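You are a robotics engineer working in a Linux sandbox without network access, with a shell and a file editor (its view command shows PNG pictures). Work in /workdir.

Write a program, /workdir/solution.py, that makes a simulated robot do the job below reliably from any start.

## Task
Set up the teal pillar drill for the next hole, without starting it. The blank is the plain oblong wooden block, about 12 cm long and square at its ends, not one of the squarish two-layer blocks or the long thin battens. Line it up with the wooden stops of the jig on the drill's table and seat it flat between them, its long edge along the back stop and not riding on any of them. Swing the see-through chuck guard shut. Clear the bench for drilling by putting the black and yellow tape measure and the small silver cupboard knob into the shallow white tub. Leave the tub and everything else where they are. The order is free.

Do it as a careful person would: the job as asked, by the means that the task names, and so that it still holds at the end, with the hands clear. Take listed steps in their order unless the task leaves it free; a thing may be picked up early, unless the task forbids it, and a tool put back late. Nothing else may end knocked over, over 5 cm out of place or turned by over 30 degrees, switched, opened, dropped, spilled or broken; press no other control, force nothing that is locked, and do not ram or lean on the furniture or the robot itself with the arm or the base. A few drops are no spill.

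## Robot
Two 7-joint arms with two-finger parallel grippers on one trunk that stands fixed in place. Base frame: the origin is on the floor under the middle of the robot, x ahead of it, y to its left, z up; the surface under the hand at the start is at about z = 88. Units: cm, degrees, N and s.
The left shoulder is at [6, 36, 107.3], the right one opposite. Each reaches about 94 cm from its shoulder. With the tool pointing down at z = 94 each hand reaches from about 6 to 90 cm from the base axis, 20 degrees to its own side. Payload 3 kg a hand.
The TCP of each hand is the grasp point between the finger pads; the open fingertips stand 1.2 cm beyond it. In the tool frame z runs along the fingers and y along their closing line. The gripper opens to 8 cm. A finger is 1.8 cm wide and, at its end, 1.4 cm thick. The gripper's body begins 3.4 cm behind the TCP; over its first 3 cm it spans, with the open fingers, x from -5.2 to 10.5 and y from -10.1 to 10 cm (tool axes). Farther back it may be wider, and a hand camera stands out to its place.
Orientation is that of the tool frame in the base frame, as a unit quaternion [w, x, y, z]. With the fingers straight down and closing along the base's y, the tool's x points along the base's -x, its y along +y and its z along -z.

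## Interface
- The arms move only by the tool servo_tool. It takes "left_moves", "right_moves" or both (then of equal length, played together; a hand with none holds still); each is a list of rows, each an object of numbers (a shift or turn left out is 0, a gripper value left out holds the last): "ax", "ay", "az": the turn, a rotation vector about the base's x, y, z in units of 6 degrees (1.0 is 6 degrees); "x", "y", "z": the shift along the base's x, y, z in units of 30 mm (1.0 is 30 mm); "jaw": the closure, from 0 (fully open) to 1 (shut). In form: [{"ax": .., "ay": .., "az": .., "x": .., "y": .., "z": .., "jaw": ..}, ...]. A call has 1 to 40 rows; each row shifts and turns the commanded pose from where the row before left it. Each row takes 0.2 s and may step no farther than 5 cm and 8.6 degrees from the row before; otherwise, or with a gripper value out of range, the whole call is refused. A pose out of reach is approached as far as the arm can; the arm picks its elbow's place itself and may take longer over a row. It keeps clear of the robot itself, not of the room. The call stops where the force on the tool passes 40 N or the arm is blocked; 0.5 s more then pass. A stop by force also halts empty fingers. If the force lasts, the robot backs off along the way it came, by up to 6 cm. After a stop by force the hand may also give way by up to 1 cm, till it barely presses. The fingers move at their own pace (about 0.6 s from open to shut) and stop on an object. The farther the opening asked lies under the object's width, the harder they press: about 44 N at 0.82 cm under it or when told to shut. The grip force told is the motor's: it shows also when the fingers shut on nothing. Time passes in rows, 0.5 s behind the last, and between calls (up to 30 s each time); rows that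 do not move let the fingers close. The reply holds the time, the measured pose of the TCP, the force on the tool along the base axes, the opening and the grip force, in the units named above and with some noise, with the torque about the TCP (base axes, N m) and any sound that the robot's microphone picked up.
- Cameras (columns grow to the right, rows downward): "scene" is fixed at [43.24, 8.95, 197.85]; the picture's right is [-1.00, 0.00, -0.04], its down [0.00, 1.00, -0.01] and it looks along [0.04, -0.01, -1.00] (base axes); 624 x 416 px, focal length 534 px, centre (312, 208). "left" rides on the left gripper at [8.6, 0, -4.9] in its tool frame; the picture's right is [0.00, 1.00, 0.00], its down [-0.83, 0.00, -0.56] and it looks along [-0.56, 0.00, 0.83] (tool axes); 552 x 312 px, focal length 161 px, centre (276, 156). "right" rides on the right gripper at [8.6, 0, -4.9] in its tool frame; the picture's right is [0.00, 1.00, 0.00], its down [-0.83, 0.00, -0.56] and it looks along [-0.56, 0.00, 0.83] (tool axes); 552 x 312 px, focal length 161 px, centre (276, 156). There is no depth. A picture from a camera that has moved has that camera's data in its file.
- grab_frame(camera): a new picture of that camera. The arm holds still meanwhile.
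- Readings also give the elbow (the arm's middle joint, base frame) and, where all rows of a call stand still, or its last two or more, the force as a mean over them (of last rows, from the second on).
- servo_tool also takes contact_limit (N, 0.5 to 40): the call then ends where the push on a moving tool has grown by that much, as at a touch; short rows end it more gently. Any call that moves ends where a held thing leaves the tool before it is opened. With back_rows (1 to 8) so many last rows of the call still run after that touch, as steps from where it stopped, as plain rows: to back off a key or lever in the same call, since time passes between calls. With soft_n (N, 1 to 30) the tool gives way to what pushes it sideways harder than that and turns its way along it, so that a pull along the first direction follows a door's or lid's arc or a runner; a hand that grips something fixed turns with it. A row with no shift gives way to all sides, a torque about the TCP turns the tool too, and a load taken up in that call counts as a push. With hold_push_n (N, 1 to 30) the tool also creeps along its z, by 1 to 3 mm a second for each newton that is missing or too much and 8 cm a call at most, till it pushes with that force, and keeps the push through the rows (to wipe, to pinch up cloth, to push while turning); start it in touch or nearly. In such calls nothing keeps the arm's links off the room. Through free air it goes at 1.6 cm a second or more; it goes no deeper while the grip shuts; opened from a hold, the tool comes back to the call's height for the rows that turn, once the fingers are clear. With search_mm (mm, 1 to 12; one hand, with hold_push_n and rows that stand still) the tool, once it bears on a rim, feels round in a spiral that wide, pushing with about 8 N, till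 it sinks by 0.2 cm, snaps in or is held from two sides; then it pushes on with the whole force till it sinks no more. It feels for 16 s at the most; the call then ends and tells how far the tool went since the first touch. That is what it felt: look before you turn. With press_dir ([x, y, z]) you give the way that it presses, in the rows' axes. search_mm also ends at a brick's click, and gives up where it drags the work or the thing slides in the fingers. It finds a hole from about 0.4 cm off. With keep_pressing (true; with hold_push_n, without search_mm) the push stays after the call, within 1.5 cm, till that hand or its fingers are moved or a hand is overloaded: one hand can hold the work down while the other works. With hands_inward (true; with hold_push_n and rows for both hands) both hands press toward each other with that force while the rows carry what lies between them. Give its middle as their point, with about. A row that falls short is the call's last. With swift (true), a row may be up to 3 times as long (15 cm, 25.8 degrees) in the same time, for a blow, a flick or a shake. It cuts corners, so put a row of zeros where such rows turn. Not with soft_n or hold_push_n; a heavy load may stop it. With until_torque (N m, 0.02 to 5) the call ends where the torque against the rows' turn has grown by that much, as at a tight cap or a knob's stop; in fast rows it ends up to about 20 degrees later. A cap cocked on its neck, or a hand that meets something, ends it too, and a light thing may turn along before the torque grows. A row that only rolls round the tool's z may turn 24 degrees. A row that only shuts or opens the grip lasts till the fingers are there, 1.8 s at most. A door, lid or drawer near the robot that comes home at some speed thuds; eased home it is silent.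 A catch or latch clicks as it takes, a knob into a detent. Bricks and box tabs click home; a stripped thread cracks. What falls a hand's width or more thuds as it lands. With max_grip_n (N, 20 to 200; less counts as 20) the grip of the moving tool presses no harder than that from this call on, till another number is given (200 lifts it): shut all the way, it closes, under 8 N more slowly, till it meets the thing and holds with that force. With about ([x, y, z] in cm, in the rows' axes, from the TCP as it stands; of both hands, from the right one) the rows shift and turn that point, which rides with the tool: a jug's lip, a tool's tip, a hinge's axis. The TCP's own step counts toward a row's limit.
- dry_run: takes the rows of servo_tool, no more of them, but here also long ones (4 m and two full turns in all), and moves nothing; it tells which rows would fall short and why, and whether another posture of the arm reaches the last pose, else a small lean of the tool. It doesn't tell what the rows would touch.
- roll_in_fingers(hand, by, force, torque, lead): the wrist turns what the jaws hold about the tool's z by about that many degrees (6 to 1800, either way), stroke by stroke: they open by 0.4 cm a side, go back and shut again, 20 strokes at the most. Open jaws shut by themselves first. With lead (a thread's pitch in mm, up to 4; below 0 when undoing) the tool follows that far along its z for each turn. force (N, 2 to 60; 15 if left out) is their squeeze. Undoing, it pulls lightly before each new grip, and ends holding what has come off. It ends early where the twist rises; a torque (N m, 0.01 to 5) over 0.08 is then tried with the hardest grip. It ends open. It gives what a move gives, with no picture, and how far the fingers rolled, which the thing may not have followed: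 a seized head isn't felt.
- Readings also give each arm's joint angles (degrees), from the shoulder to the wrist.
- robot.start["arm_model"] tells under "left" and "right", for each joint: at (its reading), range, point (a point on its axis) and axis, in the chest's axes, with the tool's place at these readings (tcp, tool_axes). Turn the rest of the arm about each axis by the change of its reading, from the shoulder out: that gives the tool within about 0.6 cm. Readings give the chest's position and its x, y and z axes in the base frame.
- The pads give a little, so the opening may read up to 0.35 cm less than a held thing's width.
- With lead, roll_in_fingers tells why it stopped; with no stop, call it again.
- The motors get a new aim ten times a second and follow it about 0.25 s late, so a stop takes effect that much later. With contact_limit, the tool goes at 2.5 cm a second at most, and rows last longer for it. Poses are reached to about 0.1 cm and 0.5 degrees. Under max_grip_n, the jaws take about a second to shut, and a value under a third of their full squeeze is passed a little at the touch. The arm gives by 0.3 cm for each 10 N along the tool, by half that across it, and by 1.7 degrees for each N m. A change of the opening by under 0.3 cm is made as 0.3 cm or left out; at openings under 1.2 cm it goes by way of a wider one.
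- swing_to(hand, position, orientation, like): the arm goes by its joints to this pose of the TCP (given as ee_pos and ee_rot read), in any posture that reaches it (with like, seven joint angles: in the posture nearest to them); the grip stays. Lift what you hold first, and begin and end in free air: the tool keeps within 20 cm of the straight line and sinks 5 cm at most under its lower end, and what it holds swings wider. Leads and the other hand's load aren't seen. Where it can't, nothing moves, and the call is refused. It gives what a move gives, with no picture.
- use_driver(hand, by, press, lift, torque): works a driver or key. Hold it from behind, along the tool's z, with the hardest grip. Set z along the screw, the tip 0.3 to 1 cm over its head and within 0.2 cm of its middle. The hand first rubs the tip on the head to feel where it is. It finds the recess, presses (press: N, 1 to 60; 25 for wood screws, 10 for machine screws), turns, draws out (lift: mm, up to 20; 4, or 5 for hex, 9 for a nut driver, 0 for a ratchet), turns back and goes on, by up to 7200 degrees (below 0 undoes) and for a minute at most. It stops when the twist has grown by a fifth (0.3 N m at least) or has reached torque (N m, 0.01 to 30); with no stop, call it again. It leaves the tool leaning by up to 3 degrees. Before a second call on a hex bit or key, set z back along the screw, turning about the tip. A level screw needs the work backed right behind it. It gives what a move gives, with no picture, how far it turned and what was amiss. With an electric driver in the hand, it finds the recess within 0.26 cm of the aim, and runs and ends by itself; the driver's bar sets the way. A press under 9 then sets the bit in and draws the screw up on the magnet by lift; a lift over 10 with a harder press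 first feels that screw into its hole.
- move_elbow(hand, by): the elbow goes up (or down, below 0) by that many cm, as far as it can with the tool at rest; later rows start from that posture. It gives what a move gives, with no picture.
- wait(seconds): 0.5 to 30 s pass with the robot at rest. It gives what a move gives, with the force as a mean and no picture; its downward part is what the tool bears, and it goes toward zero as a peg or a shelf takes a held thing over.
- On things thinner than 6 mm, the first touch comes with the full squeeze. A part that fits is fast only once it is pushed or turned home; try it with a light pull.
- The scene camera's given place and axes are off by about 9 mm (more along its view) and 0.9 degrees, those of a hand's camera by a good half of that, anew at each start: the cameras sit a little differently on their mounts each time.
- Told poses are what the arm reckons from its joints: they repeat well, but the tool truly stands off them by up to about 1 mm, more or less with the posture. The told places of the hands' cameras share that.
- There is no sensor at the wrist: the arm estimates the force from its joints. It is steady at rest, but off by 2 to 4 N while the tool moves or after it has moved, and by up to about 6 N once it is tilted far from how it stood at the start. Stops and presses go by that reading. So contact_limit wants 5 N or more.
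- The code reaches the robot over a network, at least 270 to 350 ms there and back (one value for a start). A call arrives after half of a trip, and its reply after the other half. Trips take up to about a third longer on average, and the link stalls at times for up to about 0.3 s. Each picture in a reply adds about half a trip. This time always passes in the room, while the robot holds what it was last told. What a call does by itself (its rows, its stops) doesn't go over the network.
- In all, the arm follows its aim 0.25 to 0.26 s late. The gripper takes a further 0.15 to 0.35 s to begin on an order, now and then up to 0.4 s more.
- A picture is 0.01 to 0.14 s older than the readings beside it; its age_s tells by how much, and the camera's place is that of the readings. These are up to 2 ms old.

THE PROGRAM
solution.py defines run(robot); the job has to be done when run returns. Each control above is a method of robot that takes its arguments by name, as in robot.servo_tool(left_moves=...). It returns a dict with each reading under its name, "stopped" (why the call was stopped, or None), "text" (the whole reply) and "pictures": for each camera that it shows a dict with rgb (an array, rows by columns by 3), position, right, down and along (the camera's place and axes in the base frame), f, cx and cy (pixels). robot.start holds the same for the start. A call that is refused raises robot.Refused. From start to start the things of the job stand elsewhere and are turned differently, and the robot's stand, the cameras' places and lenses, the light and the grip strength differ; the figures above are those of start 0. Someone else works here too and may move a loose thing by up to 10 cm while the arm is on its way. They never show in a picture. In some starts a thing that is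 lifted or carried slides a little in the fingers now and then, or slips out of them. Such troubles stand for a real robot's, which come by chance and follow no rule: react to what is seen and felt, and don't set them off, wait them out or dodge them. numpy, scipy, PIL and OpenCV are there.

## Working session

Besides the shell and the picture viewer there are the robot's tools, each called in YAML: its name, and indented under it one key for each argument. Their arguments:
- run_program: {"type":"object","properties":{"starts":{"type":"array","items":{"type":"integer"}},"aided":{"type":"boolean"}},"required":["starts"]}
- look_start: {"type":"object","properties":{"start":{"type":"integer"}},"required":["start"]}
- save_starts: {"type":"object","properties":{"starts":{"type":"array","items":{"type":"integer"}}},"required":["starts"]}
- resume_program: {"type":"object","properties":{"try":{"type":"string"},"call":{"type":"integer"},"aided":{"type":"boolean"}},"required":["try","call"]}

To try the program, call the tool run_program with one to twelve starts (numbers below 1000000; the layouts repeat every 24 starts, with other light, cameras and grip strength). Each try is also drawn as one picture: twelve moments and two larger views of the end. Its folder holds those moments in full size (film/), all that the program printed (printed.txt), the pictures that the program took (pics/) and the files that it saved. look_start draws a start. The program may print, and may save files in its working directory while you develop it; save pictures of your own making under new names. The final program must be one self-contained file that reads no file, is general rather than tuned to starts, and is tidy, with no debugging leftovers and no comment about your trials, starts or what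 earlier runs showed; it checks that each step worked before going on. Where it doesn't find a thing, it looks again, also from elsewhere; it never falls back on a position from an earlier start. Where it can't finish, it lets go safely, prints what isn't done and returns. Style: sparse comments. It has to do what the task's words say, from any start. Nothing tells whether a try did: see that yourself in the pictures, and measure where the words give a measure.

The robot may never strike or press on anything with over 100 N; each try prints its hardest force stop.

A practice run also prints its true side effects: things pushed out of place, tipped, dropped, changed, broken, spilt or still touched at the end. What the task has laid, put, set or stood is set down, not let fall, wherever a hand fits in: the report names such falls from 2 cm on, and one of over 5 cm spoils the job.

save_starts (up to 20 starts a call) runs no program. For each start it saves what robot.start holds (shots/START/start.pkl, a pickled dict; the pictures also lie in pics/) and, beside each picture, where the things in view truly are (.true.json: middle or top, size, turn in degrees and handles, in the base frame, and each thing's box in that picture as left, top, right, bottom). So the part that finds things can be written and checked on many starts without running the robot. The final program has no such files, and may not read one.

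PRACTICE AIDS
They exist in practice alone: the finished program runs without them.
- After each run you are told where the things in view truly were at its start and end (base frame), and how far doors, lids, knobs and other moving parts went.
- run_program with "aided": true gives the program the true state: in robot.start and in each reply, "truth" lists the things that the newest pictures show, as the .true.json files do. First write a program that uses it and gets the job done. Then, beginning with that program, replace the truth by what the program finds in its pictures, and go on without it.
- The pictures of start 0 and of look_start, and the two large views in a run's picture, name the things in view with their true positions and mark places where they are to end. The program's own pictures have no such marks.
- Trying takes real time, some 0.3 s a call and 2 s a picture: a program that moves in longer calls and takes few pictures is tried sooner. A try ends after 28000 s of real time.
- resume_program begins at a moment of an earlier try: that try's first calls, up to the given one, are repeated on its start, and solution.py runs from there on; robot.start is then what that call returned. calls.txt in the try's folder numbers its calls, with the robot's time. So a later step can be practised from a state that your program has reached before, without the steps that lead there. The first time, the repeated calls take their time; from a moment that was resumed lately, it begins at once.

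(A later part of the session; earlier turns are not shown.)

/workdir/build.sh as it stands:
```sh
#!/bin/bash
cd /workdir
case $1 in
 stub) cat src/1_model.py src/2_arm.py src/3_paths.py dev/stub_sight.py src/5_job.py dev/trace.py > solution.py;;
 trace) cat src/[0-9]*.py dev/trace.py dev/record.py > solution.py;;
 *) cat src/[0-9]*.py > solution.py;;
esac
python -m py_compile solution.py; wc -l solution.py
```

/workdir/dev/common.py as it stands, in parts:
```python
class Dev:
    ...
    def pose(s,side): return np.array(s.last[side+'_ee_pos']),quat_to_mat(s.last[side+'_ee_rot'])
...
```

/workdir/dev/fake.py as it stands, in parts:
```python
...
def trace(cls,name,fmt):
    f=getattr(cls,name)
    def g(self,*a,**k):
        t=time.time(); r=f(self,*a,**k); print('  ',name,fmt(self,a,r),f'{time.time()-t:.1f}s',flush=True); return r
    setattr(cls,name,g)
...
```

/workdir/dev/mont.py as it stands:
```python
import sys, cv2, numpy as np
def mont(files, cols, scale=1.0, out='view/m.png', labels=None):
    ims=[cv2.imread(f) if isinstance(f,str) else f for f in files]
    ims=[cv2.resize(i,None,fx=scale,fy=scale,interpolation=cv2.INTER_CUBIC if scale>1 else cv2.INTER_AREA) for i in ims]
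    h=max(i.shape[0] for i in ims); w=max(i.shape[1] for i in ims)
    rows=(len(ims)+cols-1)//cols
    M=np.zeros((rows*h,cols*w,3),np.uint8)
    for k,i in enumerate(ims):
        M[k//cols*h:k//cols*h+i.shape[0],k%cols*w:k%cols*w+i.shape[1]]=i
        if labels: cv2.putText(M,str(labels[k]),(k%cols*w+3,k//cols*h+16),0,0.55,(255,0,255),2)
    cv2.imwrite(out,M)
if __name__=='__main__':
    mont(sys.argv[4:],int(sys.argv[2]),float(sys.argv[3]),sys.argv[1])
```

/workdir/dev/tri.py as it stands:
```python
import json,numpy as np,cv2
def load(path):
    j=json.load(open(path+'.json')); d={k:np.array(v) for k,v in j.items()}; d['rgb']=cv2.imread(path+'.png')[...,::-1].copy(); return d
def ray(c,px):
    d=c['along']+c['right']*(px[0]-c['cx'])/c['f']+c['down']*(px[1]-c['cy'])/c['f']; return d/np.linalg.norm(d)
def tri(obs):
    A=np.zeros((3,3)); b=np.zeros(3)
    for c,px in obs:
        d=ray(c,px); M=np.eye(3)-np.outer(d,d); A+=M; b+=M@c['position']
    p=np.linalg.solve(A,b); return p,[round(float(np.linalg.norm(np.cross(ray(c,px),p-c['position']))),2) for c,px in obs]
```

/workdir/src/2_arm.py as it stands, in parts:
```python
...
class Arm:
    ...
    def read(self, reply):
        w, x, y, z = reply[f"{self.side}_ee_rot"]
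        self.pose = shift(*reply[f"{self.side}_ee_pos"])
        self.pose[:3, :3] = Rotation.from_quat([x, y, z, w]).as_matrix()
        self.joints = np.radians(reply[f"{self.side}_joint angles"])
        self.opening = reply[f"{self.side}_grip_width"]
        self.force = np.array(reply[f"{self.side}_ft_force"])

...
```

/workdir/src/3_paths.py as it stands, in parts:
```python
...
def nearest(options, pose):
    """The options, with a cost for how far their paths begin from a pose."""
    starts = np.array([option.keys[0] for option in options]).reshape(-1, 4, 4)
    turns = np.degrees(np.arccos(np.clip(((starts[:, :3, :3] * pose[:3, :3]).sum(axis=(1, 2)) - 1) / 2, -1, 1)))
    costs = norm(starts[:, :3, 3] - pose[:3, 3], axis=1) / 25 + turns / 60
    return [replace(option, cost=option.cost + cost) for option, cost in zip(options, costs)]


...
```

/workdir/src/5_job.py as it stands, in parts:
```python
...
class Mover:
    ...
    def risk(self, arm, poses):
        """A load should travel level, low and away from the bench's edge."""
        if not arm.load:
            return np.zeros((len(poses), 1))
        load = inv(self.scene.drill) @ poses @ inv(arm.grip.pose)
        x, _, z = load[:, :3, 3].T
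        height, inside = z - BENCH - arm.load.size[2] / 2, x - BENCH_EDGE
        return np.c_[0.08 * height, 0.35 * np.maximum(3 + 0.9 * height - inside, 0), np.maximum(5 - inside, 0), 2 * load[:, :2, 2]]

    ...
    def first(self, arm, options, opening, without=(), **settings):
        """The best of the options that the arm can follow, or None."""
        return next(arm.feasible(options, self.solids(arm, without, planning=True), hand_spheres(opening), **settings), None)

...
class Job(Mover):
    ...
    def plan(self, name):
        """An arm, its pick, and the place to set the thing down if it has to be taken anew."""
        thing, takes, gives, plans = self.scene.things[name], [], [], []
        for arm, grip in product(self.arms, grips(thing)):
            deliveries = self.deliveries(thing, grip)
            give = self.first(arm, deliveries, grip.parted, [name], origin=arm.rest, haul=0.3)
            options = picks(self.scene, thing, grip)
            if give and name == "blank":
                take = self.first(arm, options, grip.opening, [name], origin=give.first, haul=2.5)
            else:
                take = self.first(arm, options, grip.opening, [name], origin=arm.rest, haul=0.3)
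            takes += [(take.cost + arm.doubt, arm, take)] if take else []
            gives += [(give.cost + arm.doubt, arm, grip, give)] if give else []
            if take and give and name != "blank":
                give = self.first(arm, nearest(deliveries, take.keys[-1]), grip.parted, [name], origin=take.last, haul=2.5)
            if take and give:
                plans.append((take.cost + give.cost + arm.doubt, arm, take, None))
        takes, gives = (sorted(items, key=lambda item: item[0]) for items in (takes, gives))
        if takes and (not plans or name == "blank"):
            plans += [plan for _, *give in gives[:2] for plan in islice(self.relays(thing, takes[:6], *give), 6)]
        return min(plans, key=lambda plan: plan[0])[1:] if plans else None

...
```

```bash
cd /workdir && cat dev/stub_sight.py dev/trace.py dev/lib.py dev/fake.py; ls runs/006_start0 runs/006_start0/pics | head -60; cat shots/0/pics/000_scene.true.json | head -c 2500
```

```text
# ---------------------------------------------------------------- truth stub
import pickle
TRUE_NAMES={'fixing block':'blank','tape measure':'tape','cupboard knob':'knob','shallow white tub':'tub'}
class Sight:
    def __init__(self, robot, scene, arms):
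        self.robot, self.scene, self.arms, self.log = robot, scene, arms, []
    def learn(self, truth):
        T={t['name']:t for t in truth}; seen=set()
        if 'drill jig' in T: j=T['drill jig']; self.scene.drill=shift(*j['top'][:2])@turn(z=j['yaw']+90)
        if 'chuck guard' in T: self.scene.guard=T['chuck guard']['now']
        held=[a.load.name for a in self.arms if a.load]
        for n,k in TRUE_NAMES.items():
            if n in T:
                t=T[n]; pose=shift(*t['centre'])@turn(z=0 if k in('knob','tub') else t['yaw']); size=SIZES[k]
                if k=='tape' and t['foot_top_z'][1]-t['foot_top_z'][0]<4.5: size=(7.0,6.7,3.2)
                if k in held: self.held=pose; continue
                self.scene.things[k]=Thing(k,pose,size); seen.add(k)
        return seen
    def note(self, kind, replies):
        if getattr(self.robot,'fake',False): return
        self.log.append(dict(kind=kind,pictures={c:{k:(cv2.imencode('.png',v)[1] if k=='rgb' else v) for k,v in p.items()} for r in replies for c,p in r['pictures'].items()},
            truth=[t for r in replies for t in r['truth']],
            arms={a.side:dict(pose=a.pose,joints=a.joints,opening=a.opening,load=a.load and a.load.name,grip=a.load and a.grip.pose) for a in self.arms}))
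        pickle.dump(self.log[-1],open(f'look{len(self.log):03d}.pkl','wb'))
    def begin(self):
        self.note('begin',[self.robot.start]); self.learn(self.robot.start['truth'])
        assert self.scene.drill is not None
    def look(self,*cameras,kind='look'):
        replies=[self.robot.grab_frame(camera=c) for c in cameras]; self.note(kind,replies)
        return self.learn([t for r in replies for t in r['truth']])
    def blank_in_hand(self,arm):
        self.look(arm.side,kind='hand'); pose=arm.pose@inv(arm.grip.pose)
        print('   in hand off',(inv(pose)@self.held)[:3,3].round(2),'drill frame',(inv(self.scene.drill)@self.held)[:3,3].round(2))
        pose[:3,3]=self.held[:3,3]
        return inv(pose)@arm.pose




import time as _time
def _trace():
    command = Mover.command
    def traced(self, control, **a):
        r = command(self, control, **a)
        arm = next((x for x in self.arms if x.side == a.get('hand') or x.side + '_moves' in a), None)
        if arm is not None and self.scene.drill is not None:
            extra = ''
            if control == 'swing_to':
                extra = f"dq {abs(np.degrees(arm.joints) - a['like']).max():.0f}"
            elif control == 'servo_tool':
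                extra = f"lim {a.get('contact_limit')} rows {len(a[arm.side + '_moves'])}"
            heard = [l for l in self.robot.last_text.split('\n') if 'sound' in l.lower() or 'hear' in l.lower()] if hasattr(self.robot, 'last_text') else ''
            print(f"    {control[:5]} {arm.side[0]} {(inv(self.scene.drill) @ arm.pose)[:3, 3].round(2)} w {arm.opening:.2f} F {arm.force.round(0)} {extra} {r or ''} {heard or ''}")
        return r
    Mover.command = traced
    for name in ('survey', 'plan', 'pick', 'put', 'insert', 'swing_guard', 'park', 'inspect', 'release', 'nudge', 'lay_askew'):
        def wrap(f, name=name):
            def g(self, *a, **k):
                if not (name == 'park' and a[0].parked):
                    print(name, *[x.side if isinstance(x, Arm) else x for x in a if isinstance(x, (str, Arm))])
                return f(self, *a, **k)
            return g
        if hasattr(Job, name): setattr(Job, name, wrap(getattr(Job, name)))
_trace()
class _Spy:
    def __init__(s, robot): s._r = robot; s.last_text = ''
    def __getattr__(s, n):
        v = getattr(s._r, n)
        if n in ('servo_tool', 'swing_to', 'wait'):
            def g(**a):
                r = v(**a); s.last_text = r['text']; return r
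            return g
        return v
_run = run
def run(robot):
    _run(_Spy(robot))
import glob,json,pickle,sys
sys.path.insert(0,'/workdir/dev')
for f in sorted(glob.glob('/workdir/src/[0-9]*.py')): exec(compile(open(f).read(),f,'exec'))
from mont import mont
def start_of(i): return pickle.load(open(f'/workdir/shots/{i}/start.pkl','rb'))
def truth_of(i):
    T={}
    for c in ('scene','left','right'):
        for t in json.load(open(f'/workdir/shots/{i}/pics/000_{c}.true.json'))['things']: T.setdefault(t['name'],t)
    return T
def load_pic(path):
    j=json.load(open(path+'.json')); d={k:np.array(v) for k,v in j.items()}; d['rgb']=cv2.imread(path+'.png')[...,::-1].copy(); return d
NAMES={'fixing block':'blank','tape measure':'tape','cupboard knob':'knob','shallow white tub':'tub'}
def true_drill(T): j=T['drill jig']; return shift(*j['top'][:2])@turn(z=j['yaw']+90)
exec(open('/workdir/dev/lib.py').read())
import time,re
exec(open('/workdir/dev/stub_sight.py').read())
class Fake:
    fake=True
    class Refused(Exception): pass
    def __init__(s,i,rng=None):
        s.start=start_of(i); T=truth_of(i); s.D=true_drill(T); s.guard=90.; s.T=T
        s.arms={k:Arm(k,s.start) for k in('left','right')}
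        for a in s.arms.values(): a.pose=a.forward(a.joints[None])[0][0]; a.low=a.low-np.radians(4); a.high=a.high+np.radians(4); a.held=None
        s.things={k:Thing(k,shift(*T[n]['centre'])@turn(z=T[n]['yaw']),SIZES[k]) for n,k in NAMES.items()}
        s.start['truth']=s.truth(); s.calls=0
    def truth(s):
        out=[s.T['drill jig'],dict(name='chuck guard',now=s.guard)]
        for n,k in NAMES.items():
            t=s.things[k]; out.append(dict(name=n,centre=t.middle.tolist(),yaw=heading(t.pose),foot_top_z=[0,t.size[2]]))
        return out
    def reply(s,stopped=None):
        r=dict(stopped=stopped); s.calls+=1
        for k,a in s.arms.items():
            if a.held: a.held[0].pose=a.pose@a.held[1]
            x,y,z,w=Rotation.from_matrix(a.pose[:3,:3]).as_quat()
            r.update({k+'_ee_pos':a.pose[:3,3].tolist(),k+'_ee_rot':[w,x,y,z],k+'_joint angles':np.degrees(a.joints),k+'_grip_width':a.opening,k+'_ft_force':[0,0,0]})
        return r
    def grab_frame(s,camera): return dict(truth=s.truth())
    def wait(s,seconds): return s.reply()
    def swing_to(s,hand,position,orientation,like):
        a=s.arms[hand]; a.joints=np.radians(like); s.trail.append(a.joints); a.pose=a.forward(a.joints[None])[0][0]; return s.reply()
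    def servo_tool(s,left_moves=None,right_moves=None,**o):
        a=s.arms['left' if left_moves else 'right']; pose=a.pose.copy()
        for r in left_moves or right_moves:
            if 'jaw' in r:
                w=8*(1-r['jaw'])
                if a.held and w>a.opening+.3:
                    t=a.held[0]; a.held=None; t.pose=shift(*t.middle)@turn(z=heading(t.pose)); p=(inv(s.D)@t.pose)[:3,3]
                    if abs(p[:2]).max()<3: t.pose=s.D@shift(0,0,104.2)@turn(z=90)
                    else: t.pose[2,3]=88+t.size[2]/2+.7*(norm(t.middle[:2]-s.things['tub'].middle[:2])<7)
                    print('      release',t.name,p.round(1))
                if not a.held:
                    for t in s.things.values():
                        if norm(t.middle-a.pose[:3,3])<(5.5 if t.name=='blank' else 2) and w<t.size[1] and t.name!='tub': a.held=(t,inv(a.pose)@t.pose)
                a.opening=max(w,a.held[0].size[1] if a.held else 0); continue
            pose[:3,3]+=3*np.array([r['x'],r['y'],r['z']]); pose[:3,:3]=turn(*(6*np.array([r['ax'],r['ay'],r['az']])))[:3,:3]@pose[:3,:3]
            q,ok=a.inverse(pose[None],a.joints[None],10); a.joints=q[0]; a.pose=a.forward(q)[0][0]
            if not ok[0]: print('      SHORT',norm(a.pose[:3,3]-pose[:3,3]).round(2),np.degrees(q[0]).round())
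            if a.opening<.1:
                tip=apply(inv(s.D@shift(*HINGE))@a.pose,[(x,y,1.2) for x in(-.9,.9) for y in (-1.4,1.4)])
                if 113<tip[0,2]<126 and norm(tip[:,:2],axis=1).min()<15: s.guard=max(0,min(s.guard,np.degrees(np.arctan2(-tip[:,0],-tip[:,1])).min()+(2 if norm(tip[:,:2],axis=1).mean()<11 else -13)))
        return s.reply()
def trace(cls,name,fmt):
    f=getattr(cls,name)
    def g(self,*a,**k):
        t=time.time(); r=f(self,*a,**k); print('  ',name,fmt(self,a,r),f'{time.time()-t:.1f}s',flush=True); return r
    setattr(cls,name,g)
def show_plan(self,a,r):
    if not r: return f'{a[0]} NONE'
    arm,take,place=r; g=take.detail; return f"{a[0]} {arm.side} cost {take.cost:.1f} grip {g.pose[:3,3].round(1)} tilt {np.degrees(np.arctan2(g.pose[0,2],-g.pose[2,2])):.0f} relay {None if place is None else ((inv(self.scene.drill)@place)[:2,3].round(),round(heading(inv(self.scene.drill)@place)))}"
trace(Job,'plan',show_plan); trace(Job,'swing_guard',lambda s,a,r:s.scene.guard); trace(Job,'survey',lambda s,a,r:'')
_travel=Mover.travel
def travel(self,arm,goal):
    t=time.time(); self.robot.trail=[arm.joints]; _travel(self,arm,goal)
    if arm.load:
        q=np.concatenate([np.linspace(a,b,12) for a,b in zip(self.robot.trail,self.robot.trail[1:])]); L=inv(self.scene.drill)@arm.forward(q)[0]@inv(arm.grip.pose); p=L[:,:3,3]
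        ds=norm(np.gradient(p,axis=0),axis=1); h=p[:,2]-88-arm.load.size[2]/2; ins=p[:,0]+33
        print(f'      carry {arm.load.name} {arm.side} n {len(self.robot.trail)-1} len {ds.sum():.0f} hmax {h.max():.0f} umin {p[:,0].min():.0f} risky {ds[ins<0.6*h].sum():.0f} tilt {np.degrees(np.arccos(L[:,2,2].clip(-1,1))).max():.0f} {time.time()-t:.0f}s')
Mover.travel=travel
_first=Mover.first
def first(self,arm,options,*a,**k):
    r=_first(self,arm,options,*a,**k)
    if r and isinstance(r.detail,Insertion) and arm.load: print('      ',arm.side,r.detail,round(r.cost,1))
    return r
Mover.first=first
_print=print; seen_setbacks=[]
def print(*a,**k):
    if a and 'in hand' in str(a[0]): return
    _print(*a,**k)
    if a and a[0]=='Setback:':
        seen_setbacks.append(1)
        if len(seen_setbacks)>2: raise KeyboardInterrupt
if __name__=='__main__':
    for i in map(int,sys.argv[1:]):
        print('== start',i); t=time.time(); f=Fake(i); seen_setbacks.clear()
        try: run(f)
        except KeyboardInterrupt: print('GAVE UP')
        print('  calls',f.calls,f'{time.time()-t:.0f}s')
runs/006_start0:
calls.txt
film
film.png
pics
printed.txt
solution.py

runs/006_start0/pics:
000_left.json
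000_left.png
000_right.json
000_right.png
000_scene.json
000_scene.png
006_left.json
006_left.png
007_right.json
007_right.png
008_scene.json
008_scene.png
016_right.json
016_right.png
017_scene.json
017_scene.png
029_left.json
029_left.png
031_scene.json
031_scene.png
035_left.json
035_left.png
036_scene.json
036_scene.png
038_left.json
038_left.png
039_scene.json
039_scene.png
048_left.json
048_left.png
049_scene.json
049_scene.png
056_left.json
056_left.png
057_scene.json
057_scene.png
069_right.json
069_right.png
070_scene.json
070_scene.png
072_right.json
072_right.png
073_scene.json
073_scene.png
079_left.json
079_left.png
080_right.json
080_right.png
081_scene.json
081_scene.png
086_right.json
{"time_s": 0.0, "things": [{"name": "fixing block", "centre": [56.3, -2.2, 90.2], "size": [12.0, 4.4, 4.4], "yaw": 45.0, "tilt": 0, "foot_top_z": [88.0, 92.4], "box": [248, 132, 306, 191]}, {"name": "drill jig", "top": [76.0, 15.0, 102.0], "size": [12.4, 4.8], "yaw": -90.0}, {"name": "chuck guard", "centre": [60.0, 21.6, 120.4], "handles": [[56.2, 24.4, 118.0]], "moves": "turns", "axis": [0.0, 0.0, -1.0], "pivot": [68.7, 22.5, 88.0], "now": 90.0, "shut_open": [0.0, 100.0], "box": [158, 257, 273, 325]}, {"name": "tape measure", "centre": [53.6, 11.9, 91.3], "size": [7.2, 3.2, 6.7], "yaw": -70.0, "tilt": 1, "foot_top_z": [88.0, 94.7], "box": [277, 213, 304, 251]}, {"name": "shallow white tub", "centre": [59.6, -22.1, 90.8], "size": [15.6, 14.8, 5.6], "yaw": -9.0, "tilt": 0, "foot_top_z": [88.0, 93.6], "box": [220, 21, 295, 100]}, {"name": "cupboard knob", "centre": [50.3, 26.1, 89.3], "size": [3.4, 3.4, 2.7], "yaw": 32.0, "tilt": 0, "foot_top_z": [88.0, 90.7], "box": [300, 293, 316, 309]}, {"name": "drill start button", "centre": [66.9, 17.2, 133.2], "moves": "slides", "axis":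 [1.0, 0.0, 0.0], "now": -0.0, "shut_open": [0.0, 0.4], "box": [142, 276, 157, 295]}, {"name": "drill stop button", "centre": [66.9, 12.8, 133.2], "moves": "slides", "axis": [1.0, 0.0, 0.0], "now": -0.0, "shut_open": [0.0, 0.4], "box": [142, 240, 157, 259]}, {"name": "drill feed lever", "centre": [76.2, 4.7, 138.2], "handles": [[72.0, 1.7, 147.0]], "moves": "turns", "axis": [0.0, -1.0, 0.0], "pivot": [79.0, 8.7, 132.0], "now": -0.0, "shut_open": [0.0, 95.0], "box": [22, 124, 78, 195]}, {"name": "drill quill", "centre": [76.0, 15.0, 128.3], "moves": "slides", "axis": [0.0, 0.0, -1.0], "now": -0.0, "shut_open": [0.0, 6.5]}, {"name": "drill chuck", "centre": [76.0, 15.0, 120.4], "moves": "turns", "axis": [0.0, 0.0, -1.0], "pivot": [76.0, 15.0, 118.0], "now": 0.0, "shut_open": [0.0, 360.0]}, {"name": "drill speed dial", "centre": [82.0, 22.7, 133.5], "handles": [[82.0, 23.0, 133.5]], "moves": "turns", "axis": [0.0, -1.0, 0.0], "pivot": [82.0, 21.2, 133.5], "now": 0.0, "shut_open": [0.0, 90.0]}]}
```

```bash
cd /workdir && cat dev/ba.py dev/overlay2.py dev/mont.py; ls shots/0 shots/0/pics; cat runs/006_start0/pics/$(ls runs/006_start0/pics | grep json | head -1)
```

```text
import sys; sys.path.insert(0,'dev')
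from tri import *
from scipy.spatial.transform import Rotation as Rot
from scipy.optimize import least_squares
from mont import mont
def cam(c,m):
    R=np.c_[c['right'],c['down'],c['along']]
    return c['position']+R@m[:3],R@Rot.from_rotvec(np.radians(m[3:])).as_matrix()
def proj(c,m,p):
    P,R=cam(c,m); q=(p-P)@R; z=np.maximum(q[:,2:],0.5)
    return q[:,:2]/z*c['f']+[c['cx']-.5,c['cy']-.5],q[:,2]
def rect(u0,u1,v0,v1,z): 
    c=[(u0,v0,z),(u1,v0,z),(u1,v1,z),(u0,v1,z)]; return [(c[i],c[(i+1)%4]) for i in range(4)]
names=dict(t=1.2,h=1.2,tu0=-12,tu1=12.5,tv=10.5,tz=100,bu0=-14,bu1=23,bv=11.5,bz=92,cu=16,cr=2.5,wall=38,front=-33,yu=-8.2,yv=4.7,yz0=129.5,yz1=137,hu=-7.3,hv=7.5,guardz=113,gu=-21.8)
def model(d):
    S=rect(-2.4,2.4,-6.2,6.2,102+d['h'])+rect(-2.4-d['t'],2.4+d['t'],-6.2-d['t'],6.2+d['t'],102+d['h'])
    S+=rect(-2.4-d['t'],2.4+d['t'],-6.2-d['t'],6.2+d['t'],102)+rect(-2.4,2.4,-6.2,6.2,102)
    S+=rect(d['tu0'],d['tu1'],-d['tv'],d['tv'],101.9)+rect(d['tu0'],d['tu1'],-d['tv'],d['tv'],d['tz'])
    S+=rect(d['bu0'],d['bu1'],-d['bv'],d['bv'],88)+rect(d['bu0'],d['bu1'],-d['bv'],d['bv'],d['bz'])
    S+=[((d['front'],-70,88),(d['front'],50,88)),((d['wall'],-50,88),(d['wall'],50,88))]
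    S+=[((d['yu'],-d['yv'],d['yz0']),(d['yu'],d['yv'],d['yz0'])),((d['yu'],-d['yv'],d['yz1']),(d['yu'],d['yv'],d['yz1']))]
    S+=[((0,0,110),(0,0,127)),((d['hu'],d['hv'],113),(d['hu'],d['hv'],126))]
    return np.array(S,float)+[76,15,0]
def boxes(d):
    t=d['t'];h=102+d['h']
    B=[(-2.4-t,-2.4,-6.2-t,6.2+t,102,h),(2.4,2.4+t,-6.2-t,6.2+t,102,h),(-2.4,2.4,-6.2-t,-6.2,102,h),(-2.4,2.4,6.2,6.2+t,102,h),(d['tu0'],d['tu1'],-d['tv'],d['tv'],d['tz'],101.9),(d['bu0'],d['bu1'],-d['bv'],d['bv'],88,d['bz'])]
    return np.array(B).reshape(-1,3,2)+np.array([76,15,0])[:,None]
def hidden(P,p,B):
    d=p-P; out=np.zeros(len(p),bool)
    for b in B:
        t0=(b[:,0]+.02-P)/d; t1=(b[:,1]-.02-P)/d
        a=np.minimum(t0,t1).max(1); e=np.maximum(t0,t1).min(1); out|=(a<e)&(a<1)&(e>0)
    return out
def draw(c,m,S,B,sc=3):
    im=cv2.resize(c['rgb'][...,::-1],None,fx=sc,fy=sc,interpolation=cv2.INTER_CUBIC)
    P,_=cam(c,m)
    for a,b in S:
        p=a+(b-a)*np.linspace(0,1,int(np.linalg.norm(b-a)*3)+2)[:,None]; px,z=proj(c,m,p)
        for q in px[(z>1)&~hidden(P,p,B)]:
            if abs(q).max()<2000: cv2.circle(im,tuple(int(round(x)) for x in (q+.5)*sc-.5),1,(255,0,255),-1)
    return im
def hits(c,m,S,B,idx,rad):
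    P,_=cam(c,m); img=cv2.GaussianBlur(c['rgb'].astype(np.float32),(0,0),0.6); out=[]
    for i in idx:
        a,b=S[i]; s=np.linspace(.08,.92,16); p=a+(b-a)*s[:,None]; px,z=proj(c,m,p); tg=proj(c,m,p+(b-a)*.001)[0]-px
        tg/=np.linalg.norm(tg,axis=1)[:,None]+1e-9; n=tg[:,::-1]*[1,-1]
        o=np.arange(-rad-1,rad+1.01,.25)
        g=px[:,None,None]+n[:,None,None]*o[None,:,None,None]+tg[:,None,None]*np.array([-1,0,1])[None,None,:,None]
        v=cv2.remap(img,g.reshape(16,-1,2).astype(np.float32),None,cv2.INTER_CUBIC).reshape(16,len(o),3,3).mean(2)
        gr=np.linalg.norm(v[:,4:]-v[:,:-4],axis=2); oo=o[2:-2]; k=(gr*np.exp(-(oo/rad)**2*.7)).argmax(1)
        ok=(z>2)&~hidden(P,p,B)&(px[:,0]>5)&(px[:,0]<2*c['cx']-5)&(px[:,1]>5)&(px[:,1]<2*c['cy']-5)
        for j in np.where(ok)[0]:
            kk=k[j]
            while 0<kk<len(oo)-1 and gr[j,kk]<max(gr[j,kk-1],gr[j,kk+1]): kk+=1 if gr[j,kk+1]>gr[j,kk-1] else -1
            if 0<kk<len(oo)-1 and gr[j,kk]>12:
                y=gr[j,kk-1:kk+2]; off=oo[kk]+.25*.5*(y[0]-y[2])/(y[0]-2*y[1]+y[2]-1e-9)
                out.append((i,s[j],*(px[j]+n[j]*off),*n[j]))
    return np.array(out)
if __name__=='__main__':
    P='runs/003_start0/pics/'
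    V=[(load(P+n+'_right'),0) for n in ('002','006','008','010','014','017')]+[(load(P+n+'_left'),1) for n in ('019','022','024','027','030')]
    V+=[(load('shots/0/pics/000_right'),0),(load('shots/0/pics/000_left'),1),(load('shots/0/pics/000_scene'),2)]
    x=np.r_[list(names.values()),np.zeros(18)]; n=len(names); x0=x.copy()
    def un(x): return dict(zip(names,x[:n])),x[n:].reshape(3,6)
    for it,rad in enumerate([8,6,5,4,3,3,2,2,1.5]):
        d,M=un(x); S=model(d); B=boxes(d)
        idx=list(range(16,24))+[32] if it<2 else list(range(24))+[32]
        H=[hits(c,M[k],S,B,idx,rad) for c,k in V]
        def res(x):
            d,M=un(x); S=model(d); r=[]
            for (c,k),h in zip(V,H):
                i=h[:,0].astype(int); p=S[i,0]+(S[i,1]-S[i,0])*h[:,1:2]
                r.append(((proj(c,M[k],p)[0]-h[:,2:4])*h[:,4:6]).sum(1))
            return np.r_[np.concatenate(r),(x-x0)[:n]*.5,(x-x0)[n:]*1.5]
        s=least_squares(res,x,loss='soft_l1' if it<4 else 'cauchy',f_scale=.3); x=s.x
        print(rad,np.median(abs(s.fun)).round(2),{k:round(float(v),2) for k,v in list(un(x)[0].items())[:6]},round(un(x)[0]['front'],1))
    d,M=un(x); print(M.round(2)); np.save('dev/mount0.npy',M)
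    S=model(d);B=boxes(d)
    mont([draw(c,M[k],S,B,2.0) for c,k in [V[i] for i in (1,4,7,8)]],2,.85,'view/a.png')
    mont([draw(c,M[k],S,B,2.0) for c,k in [V[i] for i in (5,11,12,13)]],2,.8,'view/b.png')
from lib import *
def P(c,p):
    q=(p-c['position'])@np.c_[c['right'],c['down'],c['along']]; return q[:,:2]/np.maximum(q[:,2:],1)*c['f']+[c['cx'],c['cy']],q[:,2]
ims=[]
for i in map(int,sys.argv[1:]):
    s=start_of(i); c=s['pictures']['scene']; im=cv2.resize(c['rgb'][...,::-1],None,fx=1.5,fy=1.5)
    for side in ('left','right'):
        a=Arm(side,s); cen,r=a.spheres(a.joints[None],hand_spheres(8)); px,z=P(c,cen[0])
        print(side,np.degrees(a.joints).round(), a.forward(a.joints[None])[2][0,5].round(2))
        for p,rr,zz in zip(px,r,z):
            if rr>2.5: cv2.circle(im,tuple((p*1.5).astype(int)),int(rr/zz*c['f']*1.5),(255,0,0),1)
    ims.append(im)
mont(ims,2,1,'view/a.png')
import sys, cv2, numpy as np
def mont(files, cols, scale=1.0, out='view/m.png', labels=None):
    ims=[cv2.imread(f) if isinstance(f,str) else f for f in files]
    ims=[cv2.resize(i,None,fx=scale,fy=scale,interpolation=cv2.INTER_CUBIC if scale>1 else cv2.INTER_AREA) for i in ims]
    h=max(i.shape[0] for i in ims); w=max(i.shape[1] for i in ims)
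    rows=(len(ims)+cols-1)//cols
    M=np.zeros((rows*h,cols*w,3),np.uint8)
    for k,i in enumerate(ims):
        M[k//cols*h:k//cols*h+i.shape[0],k%cols*w:k%cols*w+i.shape[1]]=i
        if labels: cv2.putText(M,str(labels[k]),(k%cols*w+3,k//cols*h+16),0,0.55,(255,0,255),2)
    cv2.imwrite(out,M)
if __name__=='__main__':
    mont(sys.argv[4:],int(sys.argv[2]),float(sys.argv[3]),sys.argv[1])
shots/0:
pics
start.pkl

shots/0/pics:
000_left.json
000_left.png
000_left.true.json
000_right.json
000_right.png
000_right.true.json
000_scene.json
000_scene.png
000_scene.true.json
{"position": [32.99, 25.05, 144.78], "right": [0.0001, 1.0, 0.0013], "down": [0.8269, -0.0008, 0.5623], "along": [0.5623, 0.001, -0.8269], "f": 161.4, "cx": 276.0, "cy": 156.0, "age_s": 0.104}
```

```bash
cd /workdir && python - <<'E'
import re
p='src/5_job.py'; s=open(p).read()
s=s.replace("""                take = self.first(arm, options, grip.opening, [name], origin=give.first, haul=2.5)
""","""                take = self.first(arm, nearest(options, give.keys[0]), grip.opening, [name], origin=give.first, haul=2.5)
""")
s=s.replace("2 * load[:, :2, 2]]","3.5 * load[:, :2, 2]]")
open(p,'w').write(s)
p='src/3_paths.py'; s=open(p).read()
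s=s.replace("/ 25 + turns / 60","/ 15 + turns / 45")
open(p,'w').write(s)
p='dev/stub_sight.py'; s=open(p).read()
a=s.index("        self.log.append(dict(kind"); b=s.index("    def begin")
s=s[:a]+"""        self.log.append(dict(kind=kind,pics=[(r.get('call',0),c) for r in replies for c in r['pictures']],
            truth=list({t['name']:t for r in replies for t in r['truth']}.values()),
            arms={a.side:dict(pose=a.pose.tolist(),joints=a.joints.tolist(),opening=a.opening,load=a.load and [a.load.name,list(a.load.size)],grip=a.load and a.grip.pose.tolist()) for a in self.arms}))
        with open('looks.json','w') as f: json.dump(self.log,f)
"""+s[b:]
s=s.replace("import pickle","import json")
open(p,'w').write(s)
p='dev/trace.py'; s=open(p).read()
a=s.index("class _Spy"); b=s.index("_run = run")
s=s[:a]+"""class _Spy:
    def __init__(s, robot): s._r = robot; s.last_text = ''; s.n = 0; s.last = robot.start
    def __getattr__(s, n):
        v = getattr(s._r, n)
        if n in ('servo_tool', 'swing_to', 'wait', 'grab_frame'):
            def g(**a):
                s.n += 1
                r = v(**a); r['call'] = s.n
                if n != 'grab_frame': s.last_text = r['text']; s.last = r
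                return r
            return g
        return v
"""+s[b:]
s=s.replace("""w {arm.opening:.2f} F""","""w {arm.opening:.2f}/{self.robot.last[arm.side + '_grip_force']:.0f} F""").replace('f"    {control[:5]}','f"  {self.robot.n:3d} {control[:5]}')
open(p,'w').write(s)
E
head -20 runs/006_start0/calls.txt; export OMP_NUM_THREADS=1; (python dev/fake.py 0 5 15 > /tmp/a.txt &  python dev/fake.py 16 21 14 > /tmp/b.txt; wait); cat /tmp/a.txt /tmp/b.txt
```

```text
1 2.6 s swing_to
2 4.7 s swing_to
3 6.7 s swing_to
4 8.7 s swing_to
5 9.1 s grab_frame
6 9.7 s grab_frame
7 10.3 s grab_frame
8 13.3 s swing_to
9 15.5 s swing_to
10 17.9 s swing_to
11 19.9 s swing_to
12 21.1 s swing_to
13 21.5 s grab_frame
14 22.1 s grab_frame
15 24.0 s swing_to
16 25.8 s swing_to
17 27.7 s swing_to
18 30.2 s swing_to
19 32.0 s swing_to
20 34.0 s swing_to
== start 0
   survey  0.9s
   plan blank right cost 0.8 grip [3.  0.  0.6] tilt 0 relay (array([  0., -22.]), 100) 6.5s
      carry blank right n 4 len 22 hmax 4 umin -20 risky 0 tilt 4 1s
      release blank [ -0.  -22.   89.8]
   plan blank right cost 8.8 grip [-4.3  0.   1. ] tilt 59 relay None 6.3s
       right Insertion(side=-1, roll=0, front=6) 5.7
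      carry blank right n 4 len 21 hmax 17 umin -9 risky 0 tilt 4 0s
      release blank [  0.3  -0.  104.1]
   plan knob left cost 2.1 grip [0.  0.  0.2] tilt -15 relay None 3.9s
      carry knob left n 7 len 50 hmax 9 umin -29 risky 0 tilt 14 1s
      release knob [-17.8 -34.7  90.8]
   plan tape right cost 12.6 grip [0.5 0.  1.3] tilt -20 relay None 4.1s
      carry tape right n 4 len 39 hmax 9 umin -24 risky 0 tilt 8 0s
      release tape [-14.5 -38.2  91.7]
   swing_guard 0 1.0s
The drill is set up.
  calls 123 29s
== start 5
   survey  0.8s
   plan blank left cost 11.9 grip [-4.3  0.   1. ] tilt 59 relay None 6.9s
       left Insertion(side=1, roll=0, front=6) 8.7
      carry blank left n 11 len 105 hmax 17 umin -28 risky 0 tilt 53 7s
      release blank [  0.3  -0.  104.1]
   plan knob right cost 3.0 grip [0.  0.  0.2] tilt 15 relay None 3.2s
      carry knob right n 3 len 48 hmax 9 umin -31 risky 0 tilt 7 0s
      release knob [-22.2 -49.2  90.8]
   plan tape right cost 1.4 grip [0.  0.  1.4] tilt 0 relay None 3.5s
      carry tape right n 3 len 46 hmax 9 umin -27 risky 0 tilt 13 0s
      release tape [-17.4 -49.8  91.6]
   swing_guard 0 1.0s
The drill is set up.
  calls 100 26s
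== start 15
   survey  1.8s
   plan blank right cost 3.8 grip [0.  0.  0.6] tilt -20 relay (array([  0., -26.]), 0) 4.1s
      carry blank right n 1 len 2 hmax 5 umin 0 risky 0 tilt 1 0s
      release blank [ -0.  -26.   89.8]
   plan blank left cost 11.1 grip [-4.3  0.   1. ] tilt 59 relay None 6.7s
       left Insertion(side=1, roll=0, front=6) 8.7
      carry blank left n 13 len 119 hmax 17 umin -27 risky 0 tilt 33 9s
      release blank [  0.3   0.  104.1]
   plan knob right cost 1.8 grip [0.  0.  0.1] tilt 0 relay None 3.6s
      carry knob right n 3 len 48 hmax 9 umin -29 risky 0 tilt 14 0s
      release knob [-20.3 -49.5  90.5]
   plan tape right cost 1.3 grip [0.  0.  1.4] tilt 0 relay None 4.3s
      carry tape right n 1 len 41 hmax 9 umin -23 risky 0 tilt 1 0s
      release tape [-15.3 -49.8  91.6]
   swing_guard 0 0.7s
The drill is set up.
  calls 130 36s
== start 16
   survey  1.8s
   plan blank left cost 19.7 grip [-4.8  0.   1. ] tilt 62 relay None 2.5s
       left Insertion(side=1, roll=0, front=6) 12.0
      carry blank left n 15 len 92 hmax 17 umin -28 risky 0 tilt 37 4s
      release blank [  0.3  -0.  104.1]
   plan knob right cost 2.4 grip [0.  0.  0.1] tilt 0 relay None 4.4s
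      carry knob right n 9 len 54 hmax 9 umin -30 risky 12 tilt 11 1s
      release knob [-18.9 -39.9  90.5]
   plan tape right cost 2.2 grip [0.5 0.  1.3] tilt -20 relay None 4.6s
      carry tape right n 2 len 38 hmax 9 umin -25 risky 0 tilt 2 0s
      release tape [-23.7 -39.   91.6]
   swing_guard 0 0.6s
The drill is set up.
  calls 112 23s
== start 21
   survey  0.8s
   plan blank left cost 11.6 grip [-4.3  0.   1. ] tilt 59 relay None 5.7s
       left Insertion(side=1, roll=4, front=6) 12.6
      carry blank left n 11 len 87 hmax 17 umin -27 risky 0 tilt 56 4s
      release blank [  0.2  -0.  104.2]
   plan knob right cost 3.1 grip [0.  0.  0.2] tilt 15 relay None 2.8s
      carry knob right n 4 len 51 hmax 10 umin -28 risky 0 tilt 10 1s
      release knob [ -7.6 -35.2  90.8]
   plan tape right cost 2.1 grip [0.5 0.  1.3] tilt -20 relay None 3.3s
      carry tape right n 4 len 37 hmax 9 umin -21 risky 0 tilt 4 0s
      release tape [ -2.8 -36.4  91.6]
   swing_guard 0 1.0s
The drill is set up.
  calls 103 21s
== start 14
   survey  0.7s
   plan blank left cost 0.6 grip [3.  0.  0.6] tilt 0 relay (array([-20.,  22.]), 140) 5.4s
      carry blank left n 11 len 73 hmax 14 umin -28 risky 17 tilt 11 8s
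      release blank [-20.   22.   89.8]
   plan blank left cost 6.5 grip [-4.3  0.   1. ] tilt 59 relay None 6.6s
       left Insertion(side=1, roll=0, front=6) 5.6
      carry blank left n 6 len 26 hmax 17 umin -20 risky 0 tilt 5 1s
      release blank [  0.3   0.  104.1]
   plan knob left cost 7.0 grip [0.  0.  0.3] tilt -30 relay None 2.4s
      carry knob left n 14 len 122 hmax 29 umin -34 risky 75 tilt 35 5s
      release knob [-17.7 -36.2  91.4]
   plan tape left cost 4.3 grip [-0.5  0.   1.3] tilt 20 relay None 2.4s
      carry tape left n 2 len 34 hmax 9 umin -24 risky 0 tilt 1 0s
      release tape [-19.8 -39.8  91.6]
   swing_guard 0 1.3s
The drill is set up.
  calls 124 35s
```

```bash
cd /workdir && ./build.sh stub
```

```text
1085 solution.py
```

run_program:
  starts: [0,1]
  aided: true

```text
start 0: the program ran to its end; ended at 365 s after 184 calls; force stops 1, the hardest at 40 N; side effects: none; picture: runs/009_start0/film.png
truly, at the start (base frame, cm): fixing block middle [56.3, -2.2, 90.2], turned 45.0 degrees; drill jig top [76.0, 15.0, 102.0], turned -90.0 degrees; chuck guard middle [60.0, 21.6, 120.4], turned to 90.0 degrees (shut 0.0, open 100.0); tape measure middle [53.6, 11.9, 91.3], turned -70.0 degrees; shallow white tub middle [59.6, -22.1, 90.8], turned -9.0 degrees; cupboard knob middle [50.3, 26.1, 89.3], turned 32.0 degrees; drill start button middle [66.9, 17.2, 133.2], slid to -0.0 (shut 0.0, open 0.4); drill stop button middle [66.9, 12.8, 133.2], slid to -0.0 (shut 0.0, open 0.4); drill feed lever middle [76.2, 4.7, 138.2], turned to -0.0 degrees (shut 0.0, open 95.0); drill quill middle [76.0, 15.0, 128.3], slid to -0.0 (shut 0.0, open 6.5); drill chuck middle [76.0, 15.0, 120.4], turned to 0.0 degrees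 (shut 0.0, open 360.0); drill speed dial middle [82.0, 22.7, 133.5], turned to 0.0 degrees (shut 0.0, open 90.0)
truly, at the end (base frame, cm): fixing block middle [76.2, 15.0, 104.2], turned 90.0 degrees; drill jig top [76.0, 15.0, 102.0], turned -90.0 degrees; chuck guard middle [69.5, 13.7, 120.4], turned to -0.0 degrees (shut 0.0, open 100.0); tape measure middle [58.0, -22.5, 91.7], turned -80.0 degrees; shallow white tub middle [59.6, -22.1, 90.8], turned -9.0 degrees; cupboard knob middle [63.3, -23.0, 89.7], turned 47.0 degrees
truly, parts that move: chuck guard turns from 0 (shut) to 100 (open) degrees: 90 at the start, 0 to 90 on the way, -0 at the end; drill start button slides from 0 (shut) to 4 (open) mm: -0 at the start, -0 to -0 on the way, -0 at the end; drill stop button slides from 0 (shut) to 4 (open) mm: -0 at the start, -0 to -0 on the way, -0 at the end; drill feed lever turns from 0 (shut) to 95 (open) degrees: -0 at the start, -0 to -0 on the way, -0 at the end; drill quill slides from 0 (shut) to 65 (open) mm: -0 at the start, -0 to -0 on the way, -0 at the end; drill chuck turns from 0 (shut) to 360 (open) degrees: 0 at the start, 0 to 0 on the way, 0 at the end; drill speed dial turns from 0 (shut) to 90 (open) degrees: 0 at the start, 0 to 0 on the way, 0 at the end; sanding disc turns from 0 (shut) to 360 (open) degrees: -0 at the start, -0 to -0 on the way, -0 at the end
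 95.48] w 6.24/0 F [ 0.  1. -1.] dq 2  
  146 swing r [-26.82  -2.29  98.41] w 6.24/0 F [ 2.  0. -0.] dq 0  
  147 swing r [-26.58   1.08  99.74] w 6.24/0 F [ 2.  1. -1.] dq 0  
  150 servo r [-26.6    1.09  99.81] w 6.24/0 F [ 0.  1. -2.] lim 14 rows 1  
  151 servo r [-24.78  -0.71  96.07] w 6.24/0 F [ 0.  0. -1.] lim 14 rows 4  
  153 servo r [-24.77  -0.68  96.12] w 6.24/0 F [ 0. -0. -1.] lim 14 rows 1  
  154 servo r [-22.92  -2.6   92.35] w 6.24/0 F [ 0. -0.  0.] lim 14 rows 4  
  155 servo r [-22.94  -2.59  92.41] w 3.20/44 F [-0. -1. -0.] lim None rows 3  
  156 servo r [-22.94  -2.53  96.88] w 3.20/44 F [-1. -1. -4.] lim None rows 5  
put right
  157 swing r [-25.14 -22.75  95.1 ] w 3.20/44 F [ 0.  0. -2.] dq 1  
  158 swing r [-28.1  -32.43  96.4 ] w 3.20/44 F [ 0.  1. -3.] dq 1  
  159 swing r [-27.56 -34.71  97.64] w 3.20/43 F [ 0.  1. -5.] dq 0  
  160 swing r [-24.05 -35.47 100.7 ] w 3.20/44 F [-0. -1. -6.] dq 0  
  161 swing r [-18.09 -36.59 101.15] w 3.20/44 F [ 0.  0. -4.] dq 0  
  164 servo r [-18.14 -36.67  95.68] w 3.20/44 F [ 1.  0. -4.] lim 7 rows 7  
  165 servo r [-18.05 -36.67  92.85] w 3.20/44 F [ 2. -0. -1.] lim 6 rows 12  
release right
  166 servo r [-18.15 -36.62  92.75] w 4.49/0 F [ 1.  0. -1.] lim None rows 3  
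  167 servo r [-18.78 -32.78  98.93] w 4.49/0 F [-0. -0. -1.] lim None rows 8  
swing_guard
park right
  169 swing r [-20.37 -53.55 120.09] w 4.49/0 F [ 1.  1. -2.] dq 2  
  170 swing r [-36.12 -74.84 130.54] w 4.49/0 F [1. 0. 1.] dq 3  
  171 swing r [-60.34 -87.39 129.59] w 4.49/0 F [0. 1. 0.] dq 2  
  172 servo l [-60.2   57.41 129.67] w 0.00/32 F [1. 1. 1.] lim None rows 3  
  173 swing l [-24.92  34.54 123.27] w 0.00/32 F [ 1.  1. -1.] dq 2  
  174 swing l [-15.85  14.57 121.38] w 0.00/31 F [ 1.  4. -0.] dq 1  
  175 servo l [ -9.15  -0.93 119.59] w 0.00/32 F [-0.  2.  1.] lim 20 rows 33  ['heard: click']
  176 servo l [ -8.98  -0.89 119.64] w 0.00/0 F [-1.  1.  1.] lim 18 rows 11 stopped in row 3 (left hand): the force on the tool passed its limit at 40 N (the readings are from after the stop); the commanded pose is now the measured one 
  177 servo l [-12.92  -1.01 122.69] w 0.00/0 F [0. 0. 1.] lim None rows 4  
park left
  180 swing l [-12.78   2.7  122.69] w 0.00/0 F [-1. -1. -1.] dq 1  
  181 swing l [-12.81  14.   124.21] w 0.00/0 F [-1.  0.  2.] dq 2  
  182 swing l [-28.52  45.92 128.58] w 0.00/0 F [-2.  2.  1.] dq 1  
  183 swing l [-60.17  57.35 129.67] w 0.00/0 F [2. 1. 0.] dq 2  
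The drill is set up.

start 1: the program ran to its end; ended at 276 s after 144 calls; force stops 0; side effects: none; picture: runs/009_start1/film.png
truly, at the start (base frame, cm): fixing block middle [77.1, -15.9, 90.2], turned -80.0 degrees; drill jig top [81.0, 10.0, 102.0], turned -90.0 degrees; chuck guard middle [65.0, 16.6, 120.4], turned to 90.0 degrees (shut 0.0, open 100.0); tape measure middle [57.3, -0.2, 91.3], turned 23.0 degrees; shallow white tub middle [59.3, -28.0, 90.8], turned -7.0 degrees; cupboard knob middle [55.5, 15.7, 89.3], turned -114.0 degrees; drill start button middle [71.9, 12.2, 133.2], slid to -0.0 (shut 0.0, open 0.4); drill stop button middle [71.9, 7.8, 133.2], slid to -0.0 (shut 0.0, open 0.4); drill quill middle [81.0, 10.0, 128.3], slid to -0.0 (shut 0.0, open 6.5); drill feed lever middle [81.2, -0.3, 138.2], turned to -0.0 degrees (shut 0.0, open 95.0); drill chuck middle [81.0, 10.0, 120.4], turned to 0.0 degrees (shut 0.0, open 360.0)
truly, at the end (base frame, cm): fixing block middle [81.2, 10.0, 104.2], turned -90.0 degrees; drill jig top [81.0, 10.0, 102.0], turned -90.0 degrees; chuck guard middle [74.5, 8.7, 120.4], turned to -0.0 degrees (shut 0.0, open 100.0); tape measure middle [58.3, -26.8, 91.7], turned 40.0 degrees; shallow white tub middle [59.3, -28.0, 90.8], turned -7.0 degrees; cupboard knob middle [62.6, -29.5, 89.7], turned -113.0 degrees
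truly, parts that move: chuck guard turns from 0 (shut) to 100 (open) degrees: 90 at the start, 0 to 90 on the way, -0 at the end; drill start button slides from 0 (shut) to 4 (open) mm: -0 at the start, -0 to -0 on the way, -0 at the end; drill stop button slides from 0 (shut) to 4 (open) mm: -0 at the start, -0 to -0 on the way, -0 at the end; drill quill slides from 0 (shut) to 65 (open) mm: -0 at the start, -0 to -0 on the way, -0 at the end; drill feed lever turns from 0 (shut) to 95 (open) degrees: -0 at the start, -0 to -0 on the way, -0 at the end; drill chuck turns from 0 (shut) to 360 (open) degrees: 0 at the start, 0 to 0 on the way, 0 at the end; clamp ram slides from 0 (shut) to 70 (open) mm: -0 at the start, -0 to -0 on the way, -0 at the end; first block hole bottom slides from 0 (shut) to 24 (open) mm: 0 at the start, 0 to 0 on the way, 0 at the end
.69] w 4.67/0 F [-0.  1.  1.] lim None rows 8  
plan tape
pick right tape
  109 servo r [-20.28 -38.54  97.69] w 6.18/0 F [-0.  1.  1.] lim None rows 3  
  110 swing r [-19.17 -26.15 101.29] w 6.18/0 F [ 0. -2.  3.] dq 2  
  111 swing r [-23.74 -10.21 101.67] w 6.18/0 F [ 0.  1. -0.] dq 2  
  114 servo r [-23.66 -10.14 101.7 ] w 6.18/0 F [-1.  1.  0.] lim 14 rows 1  
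  115 servo r [-23.68 -10.33  97.04] w 6.18/0 F [1. 0. 1.] lim 14 rows 4  
  117 servo r [-23.68 -10.15  97.17] w 6.18/0 F [ 1. -0.  2.] lim 14 rows 1  
  118 servo r [-23.75 -10.17  92.63] w 6.18/0 F [-0. -0.  2.] lim 14 rows 4  
  119 servo r [-23.74 -10.16  92.66] w 3.22/37 F [-0.  0.  0.] lim None rows 3  
  120 servo r [-23.76 -10.22  97.14] w 3.22/37 F [ 1.  0. -3.] lim None rows 5  
put right
  121 swing r [-22.69 -36.82 101.37] w 3.19/37 F [ 0.  0. -0.] dq 4  
  124 servo r [-22.76 -36.69  95.95] w 3.19/37 F [-0. -0. -2.] lim 7 rows 7  
  125 servo r [-22.77 -36.8   93.08] w 3.19/37 F [ 0.  1. -0.] lim 6 rows 12 stopped in row 12 (right hand): the force on the tool changed by as much as was asked; the commanded pose now lies on the row's line, as far along as the tool got 
release right
  126 servo r [-22.76 -36.78  93.08] w 4.49/0 F [0. 2. 2.] lim None rows 3  
  127 servo r [-22.78 -36.83 100.34] w 4.49/0 F [-2.  2.  1.] lim None rows 8  
swing_guard
park right
  129 swing r [-27.02 -54.23 117.83] w 4.49/0 F [1. 2. 2.] dq 0  
  130 swing r [-42.42 -71.45 128.1 ] w 4.49/0 F [2. 1. 0.] dq 4  
  131 swing r [-65.4  -82.35 129.65] w 4.49/0 F [-1.  3.  1.] dq 2  
  132 servo l [-65.28  62.33 129.65] w 0.00/25 F [-0.  0.  1.] lim None rows 3  
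  133 swing l [-19.76  38.75 126.79] w 0.00/25 F [ 2.  1. -1.] dq 4  
  134 swing l [-18.1   34.44 125.86] w 0.00/25 F [2. 4. 0.] dq 6  
  135 swing l [-15.8   14.61 121.37] w 0.00/26 F [1. 1. 1.] dq 2  
  136 servo l [ -9.11  -0.89 119.61] w 0.00/25 F [ 1.  0. -2.] lim 20 rows 33  ['heard: click']
  137 servo l [ -9.06  -0.95 119.67] w 0.00/25 F [-0. -0. -1.] lim 18 rows 11 stopped in row 6 (left hand): the force on the tool changed by as much as was asked; the commanded pose now lies on the row's line, as far along as the tool got 
  138 servo l [-12.79  -1.05 122.66] w 0.00/25 F [ 2. -0. -2.] lim None rows 4  
park left
  141 swing l [-12.7    5.2  123.64] w 0.00/25 F [ 1. -1. -2.] dq 2  
  142 swing l [-29.23  53.95 127.11] w 0.00/26 F [-2. -0.  2.] dq 2  
  143 swing l [-65.17  62.28 129.69] w 0.00/25 F [ 0. -2.  0.] dq 3  
The drill is set up.
```

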